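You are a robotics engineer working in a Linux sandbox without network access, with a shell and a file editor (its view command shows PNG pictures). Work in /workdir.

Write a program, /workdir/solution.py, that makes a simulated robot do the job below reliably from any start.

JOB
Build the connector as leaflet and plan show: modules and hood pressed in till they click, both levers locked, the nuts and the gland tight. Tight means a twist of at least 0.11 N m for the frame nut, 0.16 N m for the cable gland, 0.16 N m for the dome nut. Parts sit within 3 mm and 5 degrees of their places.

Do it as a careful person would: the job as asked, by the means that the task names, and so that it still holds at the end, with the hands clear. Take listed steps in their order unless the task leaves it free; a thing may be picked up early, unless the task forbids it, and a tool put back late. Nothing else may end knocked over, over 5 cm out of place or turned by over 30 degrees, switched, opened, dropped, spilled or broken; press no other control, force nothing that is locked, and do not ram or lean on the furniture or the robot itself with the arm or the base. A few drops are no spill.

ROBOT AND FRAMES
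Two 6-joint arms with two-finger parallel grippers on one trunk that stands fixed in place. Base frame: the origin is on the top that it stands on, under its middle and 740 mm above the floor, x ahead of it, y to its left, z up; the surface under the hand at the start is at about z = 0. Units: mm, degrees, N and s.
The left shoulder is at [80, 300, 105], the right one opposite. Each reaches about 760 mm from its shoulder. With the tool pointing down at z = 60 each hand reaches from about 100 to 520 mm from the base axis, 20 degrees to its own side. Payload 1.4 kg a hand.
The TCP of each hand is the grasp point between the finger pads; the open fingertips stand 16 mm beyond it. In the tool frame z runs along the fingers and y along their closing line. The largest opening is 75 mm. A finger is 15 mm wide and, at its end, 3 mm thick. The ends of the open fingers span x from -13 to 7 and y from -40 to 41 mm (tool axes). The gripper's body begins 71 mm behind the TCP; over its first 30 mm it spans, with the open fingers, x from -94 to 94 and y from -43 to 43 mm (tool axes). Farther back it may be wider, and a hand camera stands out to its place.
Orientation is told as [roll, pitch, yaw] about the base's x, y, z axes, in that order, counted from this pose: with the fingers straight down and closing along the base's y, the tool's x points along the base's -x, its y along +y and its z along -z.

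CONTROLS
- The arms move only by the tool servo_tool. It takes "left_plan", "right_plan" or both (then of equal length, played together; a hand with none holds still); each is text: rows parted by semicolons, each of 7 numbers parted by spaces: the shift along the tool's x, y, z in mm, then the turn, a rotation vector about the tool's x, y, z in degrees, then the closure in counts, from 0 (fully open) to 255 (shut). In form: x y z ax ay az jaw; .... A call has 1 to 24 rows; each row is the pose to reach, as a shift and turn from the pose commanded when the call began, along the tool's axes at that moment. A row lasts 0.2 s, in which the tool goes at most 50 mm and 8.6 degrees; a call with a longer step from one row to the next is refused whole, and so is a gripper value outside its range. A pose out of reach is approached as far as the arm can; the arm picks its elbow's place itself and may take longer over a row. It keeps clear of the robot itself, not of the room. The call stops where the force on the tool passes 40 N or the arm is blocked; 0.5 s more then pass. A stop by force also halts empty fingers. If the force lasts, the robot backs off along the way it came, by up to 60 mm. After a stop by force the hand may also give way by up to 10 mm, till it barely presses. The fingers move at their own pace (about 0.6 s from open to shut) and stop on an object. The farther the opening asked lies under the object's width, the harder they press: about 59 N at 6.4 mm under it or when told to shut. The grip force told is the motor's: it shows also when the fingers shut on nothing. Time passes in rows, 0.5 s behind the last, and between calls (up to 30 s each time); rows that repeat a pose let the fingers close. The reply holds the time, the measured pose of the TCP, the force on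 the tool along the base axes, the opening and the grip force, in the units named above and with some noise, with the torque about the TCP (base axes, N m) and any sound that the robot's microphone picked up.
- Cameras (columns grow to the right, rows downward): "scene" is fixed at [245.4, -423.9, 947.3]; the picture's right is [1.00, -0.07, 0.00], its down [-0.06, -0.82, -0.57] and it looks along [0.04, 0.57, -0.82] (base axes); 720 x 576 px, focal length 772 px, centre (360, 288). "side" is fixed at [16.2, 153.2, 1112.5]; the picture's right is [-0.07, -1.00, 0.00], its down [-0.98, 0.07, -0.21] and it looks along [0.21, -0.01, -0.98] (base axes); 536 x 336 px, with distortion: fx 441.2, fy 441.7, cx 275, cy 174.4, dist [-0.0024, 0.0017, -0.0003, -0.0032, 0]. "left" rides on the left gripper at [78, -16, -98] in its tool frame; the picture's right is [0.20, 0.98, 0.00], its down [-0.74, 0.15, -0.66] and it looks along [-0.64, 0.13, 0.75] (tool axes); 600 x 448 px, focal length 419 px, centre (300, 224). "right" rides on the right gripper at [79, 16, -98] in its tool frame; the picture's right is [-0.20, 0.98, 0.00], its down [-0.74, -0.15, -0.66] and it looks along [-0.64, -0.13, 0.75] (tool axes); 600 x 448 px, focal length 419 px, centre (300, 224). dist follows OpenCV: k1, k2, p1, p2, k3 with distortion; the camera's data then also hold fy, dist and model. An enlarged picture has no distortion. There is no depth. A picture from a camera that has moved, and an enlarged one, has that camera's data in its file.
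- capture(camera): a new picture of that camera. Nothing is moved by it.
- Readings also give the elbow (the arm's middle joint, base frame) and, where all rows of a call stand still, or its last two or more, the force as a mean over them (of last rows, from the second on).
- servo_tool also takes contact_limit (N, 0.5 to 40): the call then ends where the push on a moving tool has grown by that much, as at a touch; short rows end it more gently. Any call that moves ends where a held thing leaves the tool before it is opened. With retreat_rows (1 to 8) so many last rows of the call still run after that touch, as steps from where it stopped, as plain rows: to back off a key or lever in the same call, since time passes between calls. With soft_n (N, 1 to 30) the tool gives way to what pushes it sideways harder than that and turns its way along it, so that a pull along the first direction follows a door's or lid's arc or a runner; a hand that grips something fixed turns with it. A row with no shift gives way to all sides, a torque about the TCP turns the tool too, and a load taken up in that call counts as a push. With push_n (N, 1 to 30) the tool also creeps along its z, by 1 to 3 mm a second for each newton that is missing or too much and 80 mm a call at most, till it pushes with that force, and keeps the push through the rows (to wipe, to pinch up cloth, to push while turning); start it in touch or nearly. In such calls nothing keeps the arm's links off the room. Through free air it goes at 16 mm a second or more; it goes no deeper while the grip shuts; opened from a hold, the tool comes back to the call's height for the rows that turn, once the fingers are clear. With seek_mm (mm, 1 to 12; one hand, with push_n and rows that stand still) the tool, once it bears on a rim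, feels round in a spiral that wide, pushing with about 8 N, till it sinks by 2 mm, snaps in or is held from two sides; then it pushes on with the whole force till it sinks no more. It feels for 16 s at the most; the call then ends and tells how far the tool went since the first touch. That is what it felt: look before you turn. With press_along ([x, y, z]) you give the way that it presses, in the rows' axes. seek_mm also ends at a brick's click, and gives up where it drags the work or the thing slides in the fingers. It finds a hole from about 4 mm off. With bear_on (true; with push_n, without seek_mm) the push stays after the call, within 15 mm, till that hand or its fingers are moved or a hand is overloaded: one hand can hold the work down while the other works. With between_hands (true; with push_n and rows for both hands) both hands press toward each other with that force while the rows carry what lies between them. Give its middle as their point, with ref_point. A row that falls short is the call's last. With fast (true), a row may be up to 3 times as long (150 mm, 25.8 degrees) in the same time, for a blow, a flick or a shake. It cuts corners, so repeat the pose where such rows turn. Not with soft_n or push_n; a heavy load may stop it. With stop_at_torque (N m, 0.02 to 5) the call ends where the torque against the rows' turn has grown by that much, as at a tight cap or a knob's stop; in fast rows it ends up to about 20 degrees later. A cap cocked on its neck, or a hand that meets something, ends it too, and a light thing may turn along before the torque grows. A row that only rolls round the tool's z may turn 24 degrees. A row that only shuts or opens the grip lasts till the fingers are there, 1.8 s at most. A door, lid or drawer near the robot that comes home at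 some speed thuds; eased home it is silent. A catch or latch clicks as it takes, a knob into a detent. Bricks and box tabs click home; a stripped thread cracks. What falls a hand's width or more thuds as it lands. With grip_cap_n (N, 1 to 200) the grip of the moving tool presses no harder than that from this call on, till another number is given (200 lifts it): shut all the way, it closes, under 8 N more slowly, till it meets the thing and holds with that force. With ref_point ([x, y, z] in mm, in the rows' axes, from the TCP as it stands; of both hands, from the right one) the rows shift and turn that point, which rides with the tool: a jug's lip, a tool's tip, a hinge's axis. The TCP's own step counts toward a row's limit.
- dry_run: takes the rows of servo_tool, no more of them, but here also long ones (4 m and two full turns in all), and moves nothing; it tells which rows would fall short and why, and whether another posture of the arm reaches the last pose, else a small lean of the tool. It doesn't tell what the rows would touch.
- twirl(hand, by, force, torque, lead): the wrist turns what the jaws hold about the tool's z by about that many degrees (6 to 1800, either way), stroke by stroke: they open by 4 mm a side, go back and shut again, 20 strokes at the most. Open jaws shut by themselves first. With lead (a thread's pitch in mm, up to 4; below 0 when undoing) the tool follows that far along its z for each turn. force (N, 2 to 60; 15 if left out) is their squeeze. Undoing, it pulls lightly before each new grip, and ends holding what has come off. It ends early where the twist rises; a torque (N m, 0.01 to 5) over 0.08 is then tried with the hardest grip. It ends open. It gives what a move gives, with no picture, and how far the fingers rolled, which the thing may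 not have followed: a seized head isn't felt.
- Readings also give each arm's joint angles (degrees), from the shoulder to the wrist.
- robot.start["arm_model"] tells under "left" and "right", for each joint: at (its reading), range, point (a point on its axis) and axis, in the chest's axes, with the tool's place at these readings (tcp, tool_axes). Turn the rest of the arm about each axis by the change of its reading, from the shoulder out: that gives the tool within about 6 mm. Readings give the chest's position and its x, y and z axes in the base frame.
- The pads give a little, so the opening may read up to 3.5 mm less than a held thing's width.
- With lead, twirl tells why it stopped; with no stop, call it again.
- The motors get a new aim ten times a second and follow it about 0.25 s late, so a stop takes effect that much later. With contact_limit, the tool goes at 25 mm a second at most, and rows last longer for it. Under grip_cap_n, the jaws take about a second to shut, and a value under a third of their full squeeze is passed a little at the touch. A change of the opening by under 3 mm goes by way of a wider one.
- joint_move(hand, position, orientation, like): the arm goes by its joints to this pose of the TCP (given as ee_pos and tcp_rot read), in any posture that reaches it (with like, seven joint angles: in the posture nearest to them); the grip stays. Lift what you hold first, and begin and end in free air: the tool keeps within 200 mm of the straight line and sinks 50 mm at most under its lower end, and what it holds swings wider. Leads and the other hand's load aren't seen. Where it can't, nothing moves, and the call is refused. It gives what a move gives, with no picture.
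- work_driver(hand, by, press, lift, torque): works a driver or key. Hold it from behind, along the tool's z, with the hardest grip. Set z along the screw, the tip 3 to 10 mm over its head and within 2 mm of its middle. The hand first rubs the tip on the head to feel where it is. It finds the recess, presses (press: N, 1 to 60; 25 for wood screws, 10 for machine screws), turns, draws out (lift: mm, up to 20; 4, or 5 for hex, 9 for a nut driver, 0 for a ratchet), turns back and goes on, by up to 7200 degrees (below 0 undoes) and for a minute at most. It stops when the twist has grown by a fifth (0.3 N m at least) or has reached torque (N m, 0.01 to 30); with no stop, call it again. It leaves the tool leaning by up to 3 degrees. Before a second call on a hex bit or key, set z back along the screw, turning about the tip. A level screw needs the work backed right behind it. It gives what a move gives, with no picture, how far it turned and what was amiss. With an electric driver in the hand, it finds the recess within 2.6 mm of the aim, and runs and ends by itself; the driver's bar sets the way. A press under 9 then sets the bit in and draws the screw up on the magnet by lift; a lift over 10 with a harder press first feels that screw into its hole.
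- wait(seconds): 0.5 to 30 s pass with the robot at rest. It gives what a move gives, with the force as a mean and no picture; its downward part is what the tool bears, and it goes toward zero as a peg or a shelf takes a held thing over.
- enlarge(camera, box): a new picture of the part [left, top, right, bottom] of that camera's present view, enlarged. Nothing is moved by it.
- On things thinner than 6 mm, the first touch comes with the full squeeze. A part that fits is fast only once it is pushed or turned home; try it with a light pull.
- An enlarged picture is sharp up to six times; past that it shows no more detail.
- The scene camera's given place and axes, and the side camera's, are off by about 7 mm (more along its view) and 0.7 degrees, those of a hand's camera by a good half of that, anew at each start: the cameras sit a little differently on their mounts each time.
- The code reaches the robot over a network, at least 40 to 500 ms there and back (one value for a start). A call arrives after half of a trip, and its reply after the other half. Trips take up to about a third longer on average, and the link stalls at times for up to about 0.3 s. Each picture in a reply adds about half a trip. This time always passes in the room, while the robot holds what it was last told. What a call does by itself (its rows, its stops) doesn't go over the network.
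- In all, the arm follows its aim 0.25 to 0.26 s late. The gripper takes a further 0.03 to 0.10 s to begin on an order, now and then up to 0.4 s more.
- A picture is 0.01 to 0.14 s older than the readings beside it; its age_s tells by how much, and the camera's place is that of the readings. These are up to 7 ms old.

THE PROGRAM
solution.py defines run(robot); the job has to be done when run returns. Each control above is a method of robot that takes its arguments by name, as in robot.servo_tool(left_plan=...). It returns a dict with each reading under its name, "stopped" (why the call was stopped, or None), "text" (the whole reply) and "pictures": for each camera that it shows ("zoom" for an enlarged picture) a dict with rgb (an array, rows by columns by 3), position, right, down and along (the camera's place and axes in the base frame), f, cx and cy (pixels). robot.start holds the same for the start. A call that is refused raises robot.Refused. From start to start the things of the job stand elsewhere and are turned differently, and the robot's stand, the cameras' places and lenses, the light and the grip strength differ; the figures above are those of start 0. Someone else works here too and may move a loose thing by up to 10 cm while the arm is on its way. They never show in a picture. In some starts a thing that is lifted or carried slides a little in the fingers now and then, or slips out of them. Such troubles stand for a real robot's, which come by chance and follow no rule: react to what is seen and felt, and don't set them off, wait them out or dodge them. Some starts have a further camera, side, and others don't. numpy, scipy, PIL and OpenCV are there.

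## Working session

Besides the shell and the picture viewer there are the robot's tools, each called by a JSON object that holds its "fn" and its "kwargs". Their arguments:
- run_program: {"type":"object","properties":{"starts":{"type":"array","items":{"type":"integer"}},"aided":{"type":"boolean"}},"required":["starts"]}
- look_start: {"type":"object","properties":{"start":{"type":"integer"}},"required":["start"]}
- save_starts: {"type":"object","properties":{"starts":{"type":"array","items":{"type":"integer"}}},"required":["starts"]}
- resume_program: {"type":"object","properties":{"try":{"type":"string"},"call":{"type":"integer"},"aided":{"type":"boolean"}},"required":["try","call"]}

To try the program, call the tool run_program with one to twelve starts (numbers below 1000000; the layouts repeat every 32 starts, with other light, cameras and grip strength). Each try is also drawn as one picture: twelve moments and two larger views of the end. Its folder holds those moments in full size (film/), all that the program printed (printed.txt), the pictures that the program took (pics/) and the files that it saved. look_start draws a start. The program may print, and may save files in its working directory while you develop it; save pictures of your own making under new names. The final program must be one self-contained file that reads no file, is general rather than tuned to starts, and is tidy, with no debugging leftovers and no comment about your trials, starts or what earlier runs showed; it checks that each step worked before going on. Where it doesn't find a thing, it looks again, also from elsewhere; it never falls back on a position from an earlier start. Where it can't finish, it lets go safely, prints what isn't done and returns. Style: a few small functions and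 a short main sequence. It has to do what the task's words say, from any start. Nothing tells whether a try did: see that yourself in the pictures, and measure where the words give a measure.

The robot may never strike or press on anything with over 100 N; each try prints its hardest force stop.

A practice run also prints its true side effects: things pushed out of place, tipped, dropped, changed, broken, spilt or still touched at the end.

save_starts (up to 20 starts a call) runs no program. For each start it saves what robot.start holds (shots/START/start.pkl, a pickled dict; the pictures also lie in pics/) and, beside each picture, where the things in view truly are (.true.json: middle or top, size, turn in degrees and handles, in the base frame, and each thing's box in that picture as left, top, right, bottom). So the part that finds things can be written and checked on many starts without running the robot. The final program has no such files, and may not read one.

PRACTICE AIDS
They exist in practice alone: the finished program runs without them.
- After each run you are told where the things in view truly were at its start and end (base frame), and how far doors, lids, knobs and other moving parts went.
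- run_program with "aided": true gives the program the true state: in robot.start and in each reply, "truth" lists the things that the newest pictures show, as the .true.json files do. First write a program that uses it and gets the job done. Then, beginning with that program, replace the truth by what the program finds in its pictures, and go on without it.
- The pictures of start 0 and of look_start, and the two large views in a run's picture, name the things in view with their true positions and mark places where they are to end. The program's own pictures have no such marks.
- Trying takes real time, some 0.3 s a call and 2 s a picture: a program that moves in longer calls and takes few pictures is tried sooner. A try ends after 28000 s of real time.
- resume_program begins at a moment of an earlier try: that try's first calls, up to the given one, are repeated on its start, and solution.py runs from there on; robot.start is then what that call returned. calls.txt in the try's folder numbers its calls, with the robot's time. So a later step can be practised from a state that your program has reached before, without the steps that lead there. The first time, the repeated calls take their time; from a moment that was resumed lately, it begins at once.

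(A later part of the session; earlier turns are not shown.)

```bash
cd /workdir; cat src/d_arm.py src/e_bench.py
```

```text
# ---------------------------------------------------------------- the arms

DOWN = np.diag([-1.0, 1, -1, 1])  # the tool with its fingers straight down
LIMITS = np.array([(-148, 173), (-88, 118), (20, 175), (-88, 88), (25, 155), (-118, 118)], float)
FOREARM = np.hypot(245, 60)
ERRORS = np.array([5, 5, 5, 1, 1, 1] + [2.5] * 6)  # spreads of the errors in an arm's foot and joints
STIFFNESS = np.array([80, 80, 80, 10, 10, 10]) * 1000  # of the joints, in N mm for a radian
SAG = np.array([0.8, 1.8, 1.8, 1.2, 1.2, 1.2])  # the most by which free joints lag behind their command


def link_frames(side, q):
    """Each joint's frame and the tool's, as the motors tell them."""
    frames = [pose(60, 300 * side, 64.1, rz=-side * q[0])]
    for step in (pose(20, 0, 40.9, ry=q[1]), pose(z=264, ry=q[2] - 90), pose(245, 0, 60, ry=q[3] - 90),
                 pose(z=-74, rx=side * (q[4] - 90)), pose(z=-35.3, rz=side * q[5]), pose(-44, 0, -131) @ DOWN):
        frames.append(frames[-1] @ step)
    return frames


def joint_angles(side, T):
    """The joint angles at which the motors tell the pose T; not a number where it is out of reach."""
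    wrist = apply(T, (-44, 0, -166.3)) - (60, 300 * side, 105)
    azimuth = np.degrees(np.arctan2(wrist[1], wrist[0]))
    M = pose(rz=-azimuth) @ T @ DOWN
    pitch, lean, roll = np.arctan2(M[0, 2], M[2, 2]), -np.arcsin(M[1, 2].clip(-1, 1)), np.arctan2(M[1, 0], M[1, 1])
    r, z = np.hypot(*wrist[:2]) - 20 + 74 * np.sin(pitch), wrist[2] + 74 * np.cos(pitch)
    d = np.hypot(r, z)
    if not 20 < d < 264 + FOREARM:
        return np.full(6, np.nan)
    shoulder = np.arctan2(r, z) - np.arccos((264 ** 2 + d * d - FOREARM ** 2) / (528 * d))
    elbow = np.pi - np.arccos((264 ** 2 + FOREARM ** 2 - d * d) / (528 * FOREARM)) + np.arctan2(60, 245)
    return np.r_[-side * azimuth, np.degrees(
        [shoulder, elbow, pitch + np.pi - shoulder - elbow, np.pi / 2 + side * lean, side * roll])]


def spare(q):
    """How far the joints stay from their limits, and the wrist from the first axis; below zero where that fails."""
    if np.isnan(q[0]):
        return -99
    outward = 20 + np.sin(np.radians(np.cumsum(q[1:4]) - (0, 13.76, 0))) @ (264, FOREARM, 74)
    return min((q - LIMITS[:, 0]).min(), (LIMITS[:, 1] - q).min(), outward / 4 - 15)


def camera_pose(picture):
    T = np.eye(4)
    u, _, v = np.linalg.svd(np.array([picture[key] for key in ('right', 'down', 'along')]).T)
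    T[:3] = np.c_[u @ v, picture['position']]
    return T


class Arm:
    """One arm, driven in true poses: its readings are corrected by the errors that calibration finds."""

    def __init__(self, robot, name):
        self.robot, self.name, self.side = robot, name, 1 if name == 'left' else -1
        self.errors = 0 * ERRORS
        self.jaw = 0
        self.load = None  # the part in the fingers
        self.table = None  # the table's colour in this arm's camera, once the arm is calibrated
        self.sounds = ''
        self.read(robot.start)
        self.aim = self.q  # the joint positions last commanded
        self.lens = robot.start['pictures'][name]
        self.mount = inv(self.told) @ camera_pose(self.lens)  # the camera in the tool's frame

    def read(self, reply):
        self.reply, self.sounds = reply, self.sounds + (reply.get('heard') or '')
        roll, pitch, yaw = self.reading('tcp_rot')
        self.told = pose(*self.reading('ee_pos'), rz=yaw) @ pose(ry=pitch) @ pose(rx=roll) @ DOWN
        fine, coarse = joint_angles(self.side, self.told), np.delete(self.reading('joint angles'), 2)
        self.q = fine if np.abs(fine - coarse).max() < 5 else coarse
        self.opening, self.force = self.reading('grip_width'), np.array(self.reading('contact_force'))
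        return reply

    def reading(self, name):
        return self.reply[f'{self.name}_{name}']

    def foot(self):
        place = pose(60, 300 * self.side)
        return place @ pose(*self.errors[:6]) @ inv(place)

    def frames(self, q):
        return self.foot() @ link_frames(self.side, q + self.errors[6:])

    def tool(self, q=None):
        return self.frames(self.q if q is None else q)[-1]

    def effects(self, q):
        """How each of the errors shifts and turns the camera, in its own axes."""
        frames = self.frames(q)
        back = inv(frames[-1] @ self.mount)
        axes = ((5, -self.side), (4, 1), (4, 1), (4, 1), (3, self.side), (5, self.side))
        joints = [sign * carry(back @ frame)[:, k] for frame, (k, sign) in zip(frames, axes)]
        return np.column_stack([carry(back @ self.foot() @ pose(60, 300 * self.side)), *joints])

    def joints(self, T):
        return joint_angles(self.side, inv(self.foot()) @ T) - self.errors[6:]

    def balls(self, q, opening=None):
        """Balls that fill the hand, and others that fill the arm's links."""
        frames = self.frames(q)
        hand = hand_balls(round(self.opening if opening is None else opening), self.side)
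        corners = frames[[0, 1, 2, 3, 4], :3, 3]
        links = np.vstack([np.linspace(a, b, n) for a, b, n in zip(corners, corners[1:], (2, 8, 8, 3))])
        return np.c_[apply(frames[-1], hand[:, :3]), hand[:, 3]], np.c_[links, np.full(len(links), 45)]

    def anchor(self):
        """Command the pose that the tool is at, which ends any push."""
        self.aim, now = self.q, self.reading
        self.read(self.robot.joint_move(hand=self.name, position=now('ee_pos'), orientation=now('tcp_rot'),
                                        like=now('joint angles')))

    def drive(self, path, **options):
        """Command the joint positions, one a row; tell whether the last was reached without a stop."""
        for first in range(0, len(path), 24):
            origin, part = link_frames(self.side, self.aim)[-1], path[first:][:24]
            steps = [gap(origin, link_frames(self.side, q)[-1]) for q in part]
            rows = ';'.join(' '.join(f'{v:.3f}' for v in step) + f' {self.jaw}' for step in steps)
            reply = self.read(self.robot.servo_tool(**{self.name + '_plan': rows}, **options))
            self.aim = part[-1]
            note('drive', len(part), options, self.told[:3, 3], self.force, self.opening, extras(reply))
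            if reply['stopped'] or 'push_n' in options or 'soft_n' in options:
                self.anchor()
            if reply['stopped']:
                return False
        return True

    def follow(self, corners, speed=220, **options):
        """Move through the joint positions, starting and ending gently."""
        fine = np.vstack([np.linspace(a, b, 1 + 40 // len(corners) + 1) for a, b in zip([self.aim, *corners], corners)])
        poses = [link_frames(self.side, q)[-1] for q in fine]
        steps = [gap(a, b) for a, b in zip(poses, poses[1:])]
        rows = np.cumsum([0] + [max(norm(step[:3]) / speed * 5, norm(step[3:]) / 8, 1e-6) for step in steps])
        paces = np.ones(int(rows[-1]) + 1)
        if len(paces) > 3:
            paces = np.r_[0.3, 0.7, paces[2:], 0.7, 0.3]
        done = np.cumsum(paces) / paces.sum() * rows[-1]
        return self.drive(np.array([np.interp(done, rows, joint) for joint in fine.T]).T, **options)

    def trace(self, poses, speed=100, **options):
        """Move the tool through the poses, making up for what it now lags behind its command."""
        path = np.array([self.joints(T) for T in poses])
        if min(map(spare, path)) < min(0, spare(self.q)) - 4:
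            raise Trouble(f'the {self.name} arm cannot reach a pose')
        return self.follow(np.clip(path + np.clip(self.aim - self.q, -SAG, SAG), *LIMITS.T), speed, **options)

    def press(self, T, force):
        """Go to T and back, commanding as much beyond it as makes the fingertips push straight down."""
        before, q = self.aim, self.joints(T)
        heights = np.array([apply(self.tool(q + step), (0, 0, 14))[2] for step in np.eye(7, 6)])
        beyond = force * np.degrees(np.degrees(heights[6] - heights[:6]) / STIFFNESS)
        self.follow([np.clip(q + before - self.q + beyond, *LIMITS.T)], 40)
        note('pressed', gap(T, self.tool()), self.force, self.sounds)
        self.follow([before], 80)

    def line(self, T, speed=100, **options):
        start = self.tool()
        step = gap(start, T)
        return self.trace([start @ pose(*step * k / 6) for k in range(1, 7)], speed, **options)

    def settle(self, T, within=0.5, tries=5):
        """Move to T and take up what the joints' friction leaves."""
        for _ in range(tries):
            miss = gap(self.tool(), T)
            if norm(miss[:3]) < within and norm(miss[3:]) < 2 * within:
                break
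            self.line(T)

    def set_jaws(self, opening, **options):
        self.jaw = int(np.clip(round(255 * (1 - opening / 75)), 0, 255))
        self.drive([self.aim], **options)

    def look(self, at=None, radius=0):
        """A picture from the hand's camera; with a point, enlarged to show so much around it."""
        zoom, f, centre = 1, self.lens['f'], np.array([self.lens['cx'], self.lens['cy']])
        if at is not None:
            point = apply(inv(self.tool() @ self.mount), at)
            zoom = np.clip(centre[1] * point[2] / (f * radius), 1, 4)
        if zoom > 1.2:
            half = centre / zoom
            middle = np.clip(point[:2] / point[2] * f + centre, half, 2 * centre - half)
            frame = np.r_[middle - half, middle + half].round().astype(int).tolist()
            picture = self.robot.enlarge(camera=self.name, box=frame)['pictures']['zoom']
        else:
            picture = self.robot.capture(camera=self.name)['pictures'][self.name]
        view = View(picture, self.tool() @ self.mount)
        view.arm, view.q, view.tool = self, self.q, self.tool()
        view.free = ~view.cover(finger_shape(round(self.opening)), view.tool, 3)
        return view

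    def fit_mount(self):
        """Find where the camera truly sits, from the fingers' outline at several openings; tell whether it worked."""
        home, views = inv(self.mount), []
        for opening in (75, 40, 14):
            self.set_jaws(opening)
            picture = self.robot.capture(camera=self.name)['pictures'][self.name]
            views.append((View(picture, np.eye(4)), finger_shape(self.opening)))
        T, shares = fit_fingers(views, home)
        note('mount', self.name, np.array(shares), gap(home, T))
        if min(shares) > 0.55:
            self.mount = inv(T)
        return min(shares) > 0.55


def fit_fingers(views, home):
    """The tool's pose before the camera, near home, and the share of the fingers' edges that fit in each view."""
    prior, shares = leeway([4, 4, 4, 0.3, 0.3, 0.3]), []
    small, fingers = views[0][0].shrunk(2), views[0][1]
    T = max((small.fit(fingers, pose(*shift) @ home, prior, (12, 8, 5, 3, 2), home)
             for shift in product((0, -5, 5), (0, -5, 5), (0, -6, 6))), key=lambda fit: fit[1])[0]
    for view, fingers in views:
        T, share, info = view.fit(fingers, T, prior)
        prior = prior + 0.05 * info
        shares.append(share)
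    return T, shares


# ---------------------------------------------------------------- the bench: what stands where, and free ways

RAISED = np.array([0, 5, 75, 87, 90, 0.0])
PARKED = np.array([0, -12, 62, 45, 90, 0.0])
UNSURVEYED = Shape(plain=[box(2000, 2000, 0, 80), np.r_[rect(400, 1400, 0, (340, 0)), rect(300, 1400, 285, (390, 0))]])


class Thing:
    def __init__(self, name, shape, place):
        self.name, self.shape, self.pose = name, shape, place


class Part(Thing):
    """A part of the job; its pose is None while it is not known where it lies."""

    def __init__(self, kind, place=None):
        super().__init__(kind.name, kind.shape, place)
        self.kind = kind
        self.last = None  # where it was before it got lost
        self.in_hand = None  # its pose in the tool's frame while it is held
        self.taken = None  # the tool's pose at which it was picked up
        self.seat = None  # its pose in the base's frame once it is built in


class Bench:
    def __init__(self, robot):
        self.robot = robot
        self.arms = [Arm(robot, 'left'), Arm(robot, 'right')]
        self.busy = None  # the arm that is at work
        self.table, self.base, self.holder, self.unsurveyed = Thing('table', TABLE, pose()), None, None, None
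        self.fixtures = [self.table]  # the things that are not to be moved
        self.parts = []  # the parts of the job, wherever they are
        self.raised = {1: 0, -1: 0}  # how far the left lever and the right one are raised
        self.shunned = []  # the arms and their postures at which the present step has failed
        self.random = np.random.default_rng(0)

    def other(self, arm):
        return self.arms[arm is self.arms[0]]

    def able(self):
        """The arms that could be calibrated."""
        return [arm for arm in self.arms if arm.table is not None]

    def nearest(self):
        """The arm that stands nearest to the base."""
        return max(self.able(), key=lambda arm: arm.side * self.base.pose[1, 3])

    def heard(self, sound):
        return any(sound in arm.sounds for arm in self.arms)

    def listen(self):
        """Forget the sounds that were heard so far."""
        for arm in self.arms:
            arm.sounds = ''

    def obstacles(self, *but):
        shape = MAST
        for thing in self.fixtures + self.parts:
            if thing not in but and thing.pose is not None and all(arm.load is not thing for arm in self.arms):
                shape = shape.plus(thing.shape, thing.pose)
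        return shape

    def clearance(self, arm, q, obstacles, opening=None, other_q=None):
        """How far the arm stays from the obstacles, the other arm and its own upper arm."""
        hand, links = arm.balls(q, opening)
        balls = np.vstack([hand, links[6:] - (0, 0, 0, 8)])
        others = np.vstack(self.other(arm).balls(self.other(arm).q if other_q is None else other_q))[-51:]
        return min((obstacles.distance(balls[:, :3]) - balls[:, 3]).min(), ball_gap(balls, others) - 10,
                   ball_gap(hand, links[:9]) + 10)

    def way(self, arm, goal, margin=24):
        """Corners of a way by the joints to the goal that keeps the margin, but near its ends; or None."""
        obstacles = self.obstacles()

        def room(q):
            free = self.clearance(arm, q, obstacles)
            if arm.load:
                corners = apply(arm.tool(q) @ arm.load.in_hand, np.vstack(arm.load.shape.solids))
                free = min(free, obstacles.distance(corners).min())
            return free

        def passable(a, b):
            count = int(np.abs((b - a) / [1.5, 2, 2, 3, 4, 5]).max()) + 2
            for q in self.random.permutation(np.linspace(a, b, count)):
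                need = min(margin, *(free - 1 + 0.3 * norm(q - end) for end, free in ends))
                if spare(q) < min(0, spare(arm.q)) or room(q) < need:
                    return False
            return True

        def exits(q):
            """Ways out of a place: straight up where that is free, and on by raising the arm."""
            high = arm.joints(pose(z=50) @ arm.tool(q))
            stem = [q, high] if spare(high) > 0 and passable(q, high) else [q]
            ups = stem[-1] + np.outer((0, 6, 12, 20, 30, 45), (0, -1, -0.3, 0, 0, 0))
            return [[q]] + [[*stem, up] for up in ups if passable(stem[-1], up)]

        ends = [(q, room(q)) for q in (arm.q, goal)]
        if passable(arm.q, goal):
            return [goal]
        outs, ins = exits(arm.q), exits(goal)
        for k in range(120):
            out, back = (ways[min(k, len(ways) - 1) if k < 8 else self.random.integers(len(ways))] for ways in (outs, ins))
            via = [(out[-1] + back[-1] + 2 * RAISED) / 4 + self.random.normal(0, 20, 6)] if k >= 8 else []
            stops = [out[-1], *via, back[-1]]
            if all(passable(a, b) for a, b in zip(stops, stops[1:])):
                return [*out[1:], *via, *back[::-1]]

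    def go(self, arm, goal):
        for _ in range(3):
            margin, corners = 24, self.way(arm, goal)
            while corners is None and margin > 4:
                margin /= 1.9
                corners = self.way(arm, goal, margin)
            if corners is None:
                break
            if not arm.follow(corners, 60 + 7 * margin):
                raise Trouble(f'the {arm.name} arm was stopped on its way')
            if norm(gap(arm.tool(), arm.tool(goal))) < 20:
                return
            arm.anchor()
        raise Trouble(f'no free way for the {arm.name} arm')

    def call_up(self, arm):
        """Get the other arm out of this one's way."""
        self.busy = arm
        if np.abs(self.other(arm).q - PARKED).max() > 5:
            self.go(self.other(arm), PARKED)

    def viewpoints(self, arm, target, distances, slants=(0, 20, 40)):
        """Joint positions, free of obstacles, from which the camera sees the target past the fingers."""
        obstacles, aim = self.obstacles(), pose(rx=-12) @ inv(arm.mount)
        for distance, slant in product(distances, slants):
            for azimuth, roll in product(range(0, 360, 45 if slant else 360), range(0, 360, 30)):
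                eye = pose(*target, rz=azimuth) @ pose(ry=slant) @ pose(z=distance, rz=roll) @ DOWN
                q = arm.joints(eye @ aim)
                if spare(q) > 3 and self.clearance(arm, q, obstacles, other_q=PARKED) > 25:
                    yield q


def ball_gap(a, b):
    return (cdist(a[:, :3], b[:, :3]) - a[:, 3:] - b[:, 3]).min()


# ---------------------------------------------------------------- finding the base and calibrating on it

def blobs(mask, least):
    """The middles of a mask's patches, the largest first."""
    _, _, stats, middles = cv2.connectedComponentsWithStats(mask.astype(np.uint8))
    return [middles[k] for k in 1 + np.argsort(-stats[1:, 4]) if stats[k, 4] >= least]


def best_fit(view, shape, guesses, reach, sigmas, keep=3):
    """Slide each guess, fit the most likely ones and give the best as (pose, share, information)."""
    slid = sorted((view.slide(shape, T, reach) for T in guesses), key=lambda found: -found[0])
    fits = [view.fit(shape, T, leeway(sigmas, T), (8, 6, 4, 3, 3, 2, 2)) for _, T in slid[:keep]]
    return max(fits, key=lambda fit: fit[1], default=(None, 0, None))


def spot_base(view):
    """The base's pose, if its yellow strip leads to a good fit."""
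    r, g, b = np.moveaxis(view.rgb.astype(float), 2, 0)
    for middle in blobs((g > 1.7 * b + 15) & (g > 0.7 * r) & (r > g) & view.free, 80)[:4]:
        guesses = [pose(*view.ground(middle, 8)[:2], rz=yaw) @ pose(43) for yaw in range(-90, 91, 5)]
        T, share, _ = best_fit(view, BASE, guesses, 24, (20, 20, 20, 4, 4, 4), keep=5)
        note('base?', share, T[:3, 3], heading(T))
        if share > 0.5 and abs(T[2, 3]) < 45 and T[2, 2] > 0.97:
            return T


def find_base(bench):
    """Sweep both cameras over the middle of the table; the arms turn inward only, as a wall may be near."""
    for reach, turn, arm in product((5, 18, -8), (0, 25, 50), bench.arms):
        bench.call_up(arm)
        bench.go(arm, np.array([turn, reach, 83 - 0.7 * reach, 87, 58, 90]))
        T = spot_base(arm.look())
        if T is not None:
            return arm, T
    raise Trouble('the base was not found')


def varied(positions, count):
    """So many of the joint positions, as unlike each other as can be."""
    scaled = np.array(positions) / [25, 15, 15, 25, 20, 60]
    chosen = [0]
    while len(chosen) < min(count, len(positions)):
        chosen.append(cdist(scaled, scaled[chosen]).min(1).argmax())
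    return [positions[k] for k in chosen]


def adjust(arms, marks, sightings):
    """Find the arms' errors and the marks' places that agree best with all sightings of the marks."""
    count = len(ERRORS)
    for _ in range(6):
        A = np.diag(1 / np.r_[ERRORS, ERRORS, [30] * 3 * len(marks)] ** 2)
        b = -A @ np.r_[arms[0].errors, arms[1].errors, np.zeros(3 * len(marks))]
        for arm, q, mark, seen, info in sightings:
            camera = arm.tool(q) @ arm.mount
            miss, J = gap(camera, mark.pose @ inv(seen)), np.zeros((6, len(b)))
            J[:, count * arms.index(arm):][:, :count] = arm.effects(q)
            J[:, 2 * count + 3 * marks.index(mark):][:, :3] = -carry(inv(camera) @ mark.pose)[:, [0, 1, 5]]
            weighted = J.T @ info / np.sqrt(1 + miss @ info @ miss / 9)
            A, b = A + weighted @ J, b + weighted @ miss
        step = np.linalg.solve(A, b)
        for arm, change in zip(arms, step[:2 * count].reshape(2, -1)):
            arm.errors = arm.errors + change
        for mark, (x, y, yaw) in zip(marks, step[2 * count:].reshape(-1, 3)):
            mark.pose = mark.pose @ pose(x, y, rz=yaw)


def sighting(view, mark, guess, reach):
    """Measure a mark from a view: where it lies before the camera, and how that is to be weighed."""
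    guesses = [guess @ pose(rz=yaw) for yaw in (-6, -3, 0, 3, 6)]
    T, share, info = best_fit(view, mark.shape, guesses, reach, (reach, reach, reach, 4, 4, 4))
    note('sighting', view.arm.name, mark.name, view.q, share, T is not None and gap(guess, T))
    if share < 0.45:
        return []
    seen = inv(view.camera) @ T
    spread = carry(seen) @ inv(0.05 * info + leeway([30] * 6)) @ carry(seen).T + np.diag([0.5] * 3 + [0.15] * 3) ** 2
    return [(view.arm, view.q, mark, seen, inv(spread))]


def tour(bench, arm, marks):
    """Pictures of the marks from postures of the arm that are as unlike each other as can be."""
    bench.call_up(arm)
    for distances, slants in (((260, 350, 440), (0, 25, 45)), ((400, 500, 600), (45, 55, 65))):
        stands = [q for mark in marks for q in bench.viewpoints(arm, mark.pose[:3, 3], distances, slants)]
        if len(stands) > 30:
            break
    stands = varied([arm.q] + stands, 10)[1:]
    while stands:
        stands.sort(key=lambda q: np.abs(q - arm.q).max())
        corners = bench.way(arm, stands.pop(0))
        if corners and arm.follow(corners):
            yield arm.look()


def calibrate(bench):
    """Find the base, then look at it and at the holder beside it with each arm; give the pictures taken."""
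    for arm in bench.arms:
        for turn in (0, 25, 50):
            bench.go(arm, RAISED + (turn, 0, 0, 0, 0, turn))
            if arm.fit_mount():
                break
        arm.set_jaws(0)
    first, seen = find_base(bench)
    bench.base = Thing('base', base_shape(), upright(seen))
    bench.holder = Thing('holder', HOLDER, bench.base.pose @ pose(-20, -255, rz=90))
    bench.unsurveyed = Thing('unsurveyed', UNSURVEYED, bench.base.pose)
    marks, around = [bench.base, bench.holder], [Thing('walls', WALLS, bench.base.pose), bench.unsurveyed]
    bench.fixtures += marks + around
    views, sightings = [], sighting(first.look(), bench.base, seen, 10)
    for arm in (first, bench.other(first)):
        for view in tour(bench, arm, marks):
            show('cal', view)
            views.append(view)
            reach = 20 if sum(s[0] is arm for s in sightings) > 3 else 55
            for mark in marks:
                if len(view.samples(view.edges(mark.shape, mark.pose), mark.pose)[0]) > 130:
                    sightings += sighting(view, mark, mark.pose, reach)
            adjust(bench.arms, marks, sightings)
            for thing in around:
                thing.pose = bench.base.pose
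        if sum(s[0] is arm for s in sightings) > 4:
            arm.table = table_shade([view for view in views if view.arm is arm])
        note('calibrated', arm.name, sum(s[0] is arm for s in sightings), arm.errors, bench.base.pose[:3, 3])
    for view in views:
        view.camera = view.arm.tool(view.q) @ view.arm.mount
    return [view for view in views if view.arm in bench.able()]
```

```bash
cd /workdir; cat src/f_survey.py
```

```text
# ---------------------------------------------------------------- finding the loose things

CELLS = np.stack(np.meshgrid(np.arange(-285, 260, 15), np.arange(-540, 541, 15), 10), -1).reshape(-1, 3)


def mask_arms(bench, view):
    """Take the pixels that the arms cover out of the view."""
    mask = np.zeros(view.free.shape, np.uint8)
    for arm in bench.arms:
        hand, links = arm.balls(arm.q)
        balls = links if arm is view.arm else np.vstack([hand + (0, 0, 0, 8), links])
        depths = apply(inv(view.camera), balls[:, :3])[:, 2]
        for at, radius, depth in zip(view.pixels(balls[:, :3]), balls[:, 3], depths):
            if depth > 110:
                cv2.circle(mask, at.round().astype(int).tolist(), int(1.15 * radius * view.f / depth), 1, -1)
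    view.free &= mask == 0


def in_sight(view, points, obstacles):
    at = view.pixels(points).round().astype(int)
    ok = (at > 30).all(1) & (at < view.size - 30).all(1) & (norm(points - view.camera[:3, 3], axis=1) < 520)
    ok[ok] = cv2.erode(view.free.astype(np.uint8), np.ones((31, 31)))[at[ok, 1], at[ok, 0]]
    ok[ok] = ~obstacles.hides(view.camera[:3, 3], points[ok])
    return ok


def view_of(bench, target, distances, along=(0, 0, 1)):
    """A picture of the target, as nearly along a direction as can be; None if neither camera gets to see it."""
    obstacles = bench.obstacles(bench.unsurveyed)
    for arm in sorted(bench.able(), key=lambda arm: -arm.side * target[1] - 60 * (arm is bench.busy)):
        stands = []
        for q in bench.viewpoints(arm, target, distances):
            eye = (arm.tool(q) @ arm.mount)[:3, 3]
            if not obstacles.hides(eye, target[None])[0]:
                merit = 300 * abs(unit(eye - target) @ along) - np.abs(q - arm.q).max() / 3
                stands.append((merit + bench.random.normal(0, 12), q))
        for _, q in ranked(stands)[:3]:
            bench.call_up(arm)
            corners = bench.way(arm, q)
            if corners and arm.follow(corners):
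                view = arm.look()
                mask_arms(bench, view)
                return view


def sweep(bench, hope, along):
    """Pictures of the table, the most hopeful cells that have not been seen first."""
    cells, obstacles = apply(bench.base.pose, CELLS), bench.obstacles(bench.unsurveyed)
    reach = np.min([norm(cells[:, :2] - (60, 300 * side), axis=1) for side in SIDES], 0)
    hope = hope * (obstacles.distance(cells + (0, 0, 3)) > 0) * (reach < 680) * (reach > 70) * (cells[:, 0] > -20)
    while hope.any():
        live = np.flatnonzero(hope)
        near = cdist(cells[live], cells[live]) < 150
        best = (near @ hope[live]).argmax()
        view = view_of(bench, cells[live[best]], (340, 420), along)
        note('sweep', CELLS[live[best]], len(live), view is not None and view.q)
        hope[norm(cells - cells[live[best]], axis=1) < 40] = 0
        if view is not None:
            hope[in_sight(view, cells, obstacles)] = 0
            yield view


def shades(view):
    """Each pixel's redness, blueness and brightness, as logarithms."""
    r, g, b = cv2.split(np.log(cv2.GaussianBlur(view.rgb, (0, 0), 0.8) + np.float32(6)))
    return r - g, b - g, g


def table_shade(views):
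    """The table's redness and blueness in these pictures of one camera."""
    found = np.hstack([np.array(shades(view))[:2, ::8, ::8][:, view.free[::8, ::8]] for view in views])
    return np.median(found[:, found[0] - found[1] > 0.1], axis=1)


def colours(view):
    """Masks of the parts' colours, told from the table's."""
    u, v, light = shades(view)
    u, v = u - view.arm.table[0], v - view.arm.table[1]
    table = np.hypot(u, v) < 0.05
    light = light - np.median(light[table] if table.any() else light)
    red, blue = u > 0.3, v > 0.33
    brass, grey = (v < -0.19) & ~red, (v - u > 0.15) & ~blue
    return {'red': red, 'blue': blue, 'brass': brass, 'grey': grey, 'table': table,
            'beige': (u + v < -0.055) & (v < 0.05) & (v > -0.3),
            'black': (grey & (light < 0.1)) | ((light < -0.8) & (np.hypot(u, v) < 0.2)),
            'silver': (v - u > 0.08) & ~blue & (light > -0.45)}


def find_board(bench, name, shape, near, views):
    """Find a board that stands near a place, as a white face with table before and beside it."""
    face = shape.solids[0][:4]
    rim = np.vstack([np.linspace(a, b, 12) for a, b in zip(face, np.roll(face, -1, 0))])
    outward = 10 * unit(rim - face.mean(0))
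    points = np.vstack([rim - outward, (rim + outward).clip((-999, -999, 0), 999)])
    places = [near @ pose(x, y, rz=yaw)
              for x, y, yaw in product(range(-80, 81, 10), range(-130, 131, 13), range(-28, 29, 4))]
    spots, scores = np.array([apply(T, points) for T in places]), 0
    for view in views:
        masks = colours(view)
        sign = np.pad((masks['silver'] * 1.0 - 2 * masks['table']) * view.free, 1)
        u, v = np.moveaxis(np.int32(view.pixels(spots) + 1.5).clip(0, view.size + 1), 2, 0)
        scores += sign[v, u][:, :len(rim)].sum(1) - sign[v, u][:, len(rim):].clip(-1, 0.3).sum(1)
    T, best = places[np.argmax(scores)], 0
    prior = leeway((8, 8, 2, 0.5, 0.5, 2))
    for view in views:
        fitted, share, info = view.fit(shape, T, prior, (12, 8, 6, 4, 3, 2))
        if share > 0.4:
            T, prior, best = fitted, prior + 0.02 * info, max(best, share)
    spread = np.sqrt(np.diag(inv(prior)))[:2]
    note('board', name, max(scores), best, spread, gap(bench.base.pose, T))
    return Thing(name, shape, upright(T) @ pose(-4)) if spread.max() < 4 else None


def floors(bench, view, pixel, kind):
    """The heights of the level surfaces on which a part that is seen at the pixel may rest."""
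    heights, tops = [0], [apply(part.pose, 2 * part.kind.middle)[2] for part in bench.parts if part.seat is not None]
    levels = [(bench.base, (50, 154, z)) for z in sorted({65.5, *np.round(tops)})[-2:]]
    for thing, (x, y, z) in ((bench.base, PLATE), (bench.holder, HOLDER_SIZE), *levels):
        at = apply(inv(thing.pose), view.ground(pixel, z + kind.middle[2]))
        if abs(at[0]) < x / 2 + 4 and abs(at[1]) < y / 2 + 4:
            heights.append(z)
    return heights


def likeness(view, masks, kind, T, share):
    """How well a part at T explains the picture's edges and colours; near 1 for the true one."""
    shown = view.cover(kind.shape, T, 1) & view.free
    outline = kind.shape.outline(apply(inv(T), view.eye))
    seen = len(view.samples(view.edges(kind.shape, T), T)[0]) / (len(outline) + 1)
    if seen < 0.2 or not shown.any():
        return 0
    near = np.zeros(shown.shape, np.uint8)
    for at in view.samples(outline, T)[1].round().astype(int).tolist():
        cv2.circle(near, at, round(1 + 0.8 * view.f / norm(T[:3, 3] - view.eye)), 1, -1)
    energy = (view.slopes[0][shown] + view.slopes[2][shown]).clip(10, 200) - 9.9
    explained, coloured = energy @ near[shown] / energy.sum(), masks[kind.colour][shown].mean()
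    return 1.4 * share * explained ** 0.5 * min(1, 0.2 + coloured / 0.6) * min(1, 0.3 + seen)


def right_way_up(view, kind, T):
    """A module's pose or its reverse, by whether the end in view has contacts; T itself if no end shows well."""
    facing = unit(view.eye - apply(T, kind.middle)) @ T[:3, 2]
    ends = [T, T @ kind.twins[0]][::1 if facing > 0 else -1]
    points = apply(ends[0], MODULE_TOP)
    at = np.float32(view.pixels(points))
    shown = cv2.remap(np.uint8(view.free), at, None, cv2.INTER_NEAREST).mean()
    shown -= view.hiders.hides(view.eye, points[::6, ::7].reshape(-1, 3)).mean()
    match = max(np.abs(cv2.matchTemplate(tone, pattern, cv2.TM_CCOEFF_NORMED)).max() for pattern in kind.patterns
                for tone in cv2.split(detail(cv2.remap(view.tone, at, None, cv2.INTER_LINEAR))))
    note('end', kind.name, facing, shown, match)
    if match > 0.48 and abs(facing) > 0.25:
        return ends[0]
    return ends[1] if match < 0.36 and shown > 0.7 and abs(facing) > 0.42 else T


def best_match(view, kind, guesses, sigmas, axes=np.eye(4), twins=True):
    """Fit each guess, with these spreads along the axes, and give the likeness and the pose of the best."""
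    def match(T, trust):
        T, share, _ = view.fit(kind.shape, T, leeway(sigmas, inv(axes) @ T), (10, 7, 5, 3, 2, 2))
        return trust * likeness(view, masks, kind, T, share), T

    masks = colours(view)
    best = ranked(match(T, 0.95 if k else 1) for k, T in enumerate(guesses))[0]
    if twins and kind.patterns:
        T = right_way_up(view, kind, best[1])
        return best if T is best[1] else match(T, 1)
    return ranked([best, *(match(best[1] @ twin, 0.93) for twin in kind.twins if twins)])[0]


def guesses_near(bench, view, kind, point, rests):
    """The most likely poses of a part that is seen near a point and rests in one of these ways."""
    pixel, reach, slid = view.pixels(point), max(11, kind.radius - 10), []
    small = view.shrunk(max(1, round(view.f / norm(point - view.eye) / max(0.8, min(1.6, 24 / reach)))))
    for rest, floor in product(rests, floors(bench, view, pixel, kind)):
        at = view.ground(pixel, floor + apply(rest, kind.middle)[2])
        yaws = np.arange(0, kind.period if abs(rest[2, 2]) > 0.99 else 360, min(12, 400 / kind.radius))
        slid += ranked(small.slide(kind.shape, pose(*at[:2], floor, rz=yaw) @ rest, reach) for yaw in yaws)[:3]
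    return [T for _, T in ranked(slid)[:6]]


def recognise(bench, view, kinds, point, earlier):
    """The kind and pose that explain best what is seen near a point: (likeness, kind, pose)."""
    found = []
    for kind in kinds:
        guesses = earlier + guesses_near(bench, view, kind, point, kind.rests[:1 if kind.radius > 50 else 4])
        score, T = best_match(view, kind, guesses, (6, 6, 2.5, 1.5, 1.5, 8))
        found.append((score * (0.98 + 0.02 * T[2, 2] - 0.15 * (T[2, 2] < -0.85)), kind, T))
    best = score, kind, T = ranked(found)[0]
    if 0.2 < score < 0.8:
        guesses = [T] + guesses_near(bench, view, kind, point, kind.slants + kind.rests[1:])
        score, T = best_match(view, kind, guesses, (6, 6, 6, 12, 12, 12))
        best = ranked([best, (score * (0.86 + 0.02 * T[2, 2] - 0.15 * (T[2, 2] < -0.85)), kind, T)])[0]
    return best


def spots(bench, view, masks, kind, on_base):
    """The places where the picture shows a patch of this kind's colour and size that no known thing explains."""
    mask = masks[kind.colour] & view.free
    if kind.colour in ('grey', 'silver', 'black'):
        mask &= ~view.cover(MAST, grow=7) & ~view.cover(FEET, grow=7)
    for thing in bench.fixtures + bench.parts:
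        if thing.pose is not None and thing.shape not in (TABLE, WALLS, UNSURVEYED, on_base and bench.base.shape):
            shape = HOUSING if thing is bench.base and kind.colour not in ('grey', 'silver') else thing.shape
            if thing is not bench.holder or kind.colour in ('beige', 'brass', 'silver', 'grey'):
                mask &= ~view.cover(shape, thing.pose, 5)
    _, labels, stats, middles = cv2.connectedComponentsWithStats(np.uint8(mask))
    for k in 1 + np.flatnonzero(stats[1:, 4] > 25):
        size = kind.radius * view.f / norm(view.ground(middles[k]) - view.eye)
        if 0.25 < stats[k, 4] / size ** 2 < 9:
            density = cv2.GaussianBlur(np.float32(labels == k)[::3, ::3], (0, 0), size / 6)
            while density.max() > 0.2:
                peak, at = cv2.minMaxLoc(density)[1::2]
                cv2.circle(density, at, int(size / 2) + 1, 0, -1)
                point = view.ground(3 * np.array(at), 1.2 * kind.middle[2])
                if point[0] > -10 and (np.abs(apply(inv(bench.base.pose), point))[:2] < (350, 620)).all():
                    yield peak, point


def on_plate(bench, view, kind):
    """The best match for a part that stands on the base's plate, against which grey and black do not show."""
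    places = [bench.base.pose @ pose(42 * side, y, 8) for side, y in product(SIDES, range(-90, 91, 30))]
    shown = in_sight(view, np.array([apply(T, 2 * kind.middle) for T in places]), view.hiders)
    slid = ranked(view.slide(kind.shape, places[k] @ pose(rz=yaw), 16)
                  for k, yaw in product(np.flatnonzero(shown), range(0, kind.period, 15)))
    return best_match(view, kind, [T for _, T in slid[:3]], (6, 6, 2.5, 1.5, 1.5, 8)) if slid else (0, None)


def identify(bench, arm, kinds, point, *earlier):
    """Take a close picture of a point and recognise the part there; give (likeness, kind, pose)."""
    radius = max(kind.radius for kind in kinds)
    view = arm.look(point, radius + 25)
    mask_arms(bench, view)
    view.hiders = bench.obstacles(bench.unsurveyed)
    score, kind, T = recognise(bench, view, kinds, point, list(earlier))
    note('identify', [k.name for k in kinds], point, '->', score, kind.name, T[2, 2], T[:3, 3])
    show('identify', view, (kind.shape, T))
    return score, kind, T


def lost(bench, kind=None):
    return [part for part in bench.parts if part.pose is None and kind in (None, part.kind)]


def record(bench, kind, T):
    """Take a find for the part that is known to be about there, or else for a lost one."""
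    known = [part for part in bench.parts if part.kind is kind and part.pose is not None
             and norm(apply(part.pose, kind.middle) - apply(T, kind.middle)) < 22]
    for part in (known + lost(bench, kind))[:1]:
        if part.seat is None:
            part.pose = T


def examine(bench, view, failed, on_base):
    """Recognise the lost parts that the view shows; give the finds that are not sure."""
    masks, unsure, view.hiders = colours(view), [], Shape().plus(bench.base.shape, bench.base.pose)
    for kind in KINDS.values():
        tried = []
        while lost(bench, kind) and len(tried) < 4:
            places = [point for _, point in ranked(spots(bench, view, masks, kind, on_base))
                      if all(norm(point - old) > kind.radius for old in tried)
                      and sum(colour == kind.colour and norm(point - old) < kind.radius for colour, old in failed) < 3]
            if not places:
                break
            tried.append(places[0])
            score, seen, T = identify(bench, view.arm, [k for k in KINDS.values() if k.colour == kind.colour], places[0])
            if score > 0.65 and T[2, 2] > 0.98:
                record(bench, seen, T)
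            else:
                failed.append((kind.colour, places[0]))
                unsure.append((score, seen, T))
        if lost(bench, kind) and kind.colour in ('black', 'silver'):
            score, T = on_plate(bench, view, kind)
            unsure.append((score - 0.2, kind, T))
    return ranked(find for find in unsure if find[0] > 0.3)


def inspect(bench, kind, T, least):
    """Take a second look at a find, from near by and along its axis, where its ends can be told apart."""
    middle = apply(T, kind.middle)
    if lost(bench, kind) and bench.obstacles(bench.unsurveyed, bench.table).distance(middle[None])[0] > 0:
        axis = T[:3, 2] + bench.random.normal(0, 0.25, 3)
        view = view_of(bench, middle, (250 + kind.radius, 320 + kind.radius), unit(axis))
        if view is not None:
            score, _, T = identify(bench, view.arm, [kind], middle, T)
            if score > least:
                record(bench, kind, T)


def search(bench):
    """Find all lost parts, beginning where they were last seen; look again from elsewhere where that fails."""
    cells = apply(bench.base.pose, CELLS)
    likely = [part.last[:3, 3] for part in lost(bench) if part.last is not None]
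    for part in lost(bench):
        if part.last is not None:
            inspect(bench, part.kind, part.last, 0.55)
    for turn, along in enumerate(((0, 0, 1), (-0.5, 0, 0.87), (0, 0.6, 0.8), (0, -0.6, 0.8))):
        hope, failed = np.exp(-(CELLS[:, 0] / 250) ** 2 - (CELLS[:, 1] / 500) ** 2), []
        for point in likely:
            hope += 100 * np.exp(-(norm(cells - point, axis=1) / 80) ** 2)
        for view in sweep(bench, hope, along) if lost(bench) else ():
            show('sweep', view)
            for _, kind, T in examine(bench, view, failed, turn > 0):
                inspect(bench, kind, T, 0.55 - 0.04 * turn)
            if not lost(bench):
                return
    if lost(bench):
        raise Trouble(f'the {lost(bench)[0].name} was not found')


def survey(bench, views):
    """Find the two boards and all the parts."""
    for name, shape, near in (('leaflet', LEAFLET, pose(200, 175)), ('plan', PLAN, pose(210, -250))):
        for _ in range(4):
            board = find_board(bench, name, shape, bench.base.pose @ near, views)
            if board:
                break
            view = view_of(bench, apply(bench.base.pose @ near, (30, 0, 40)), (400, 460))
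            views = views + [view] * bool(view)
        else:
            raise Trouble(f'the {name} was not found')
        bench.fixtures.append(board)
    search(bench)
    bench.fixtures.remove(bench.unsurveyed)
```

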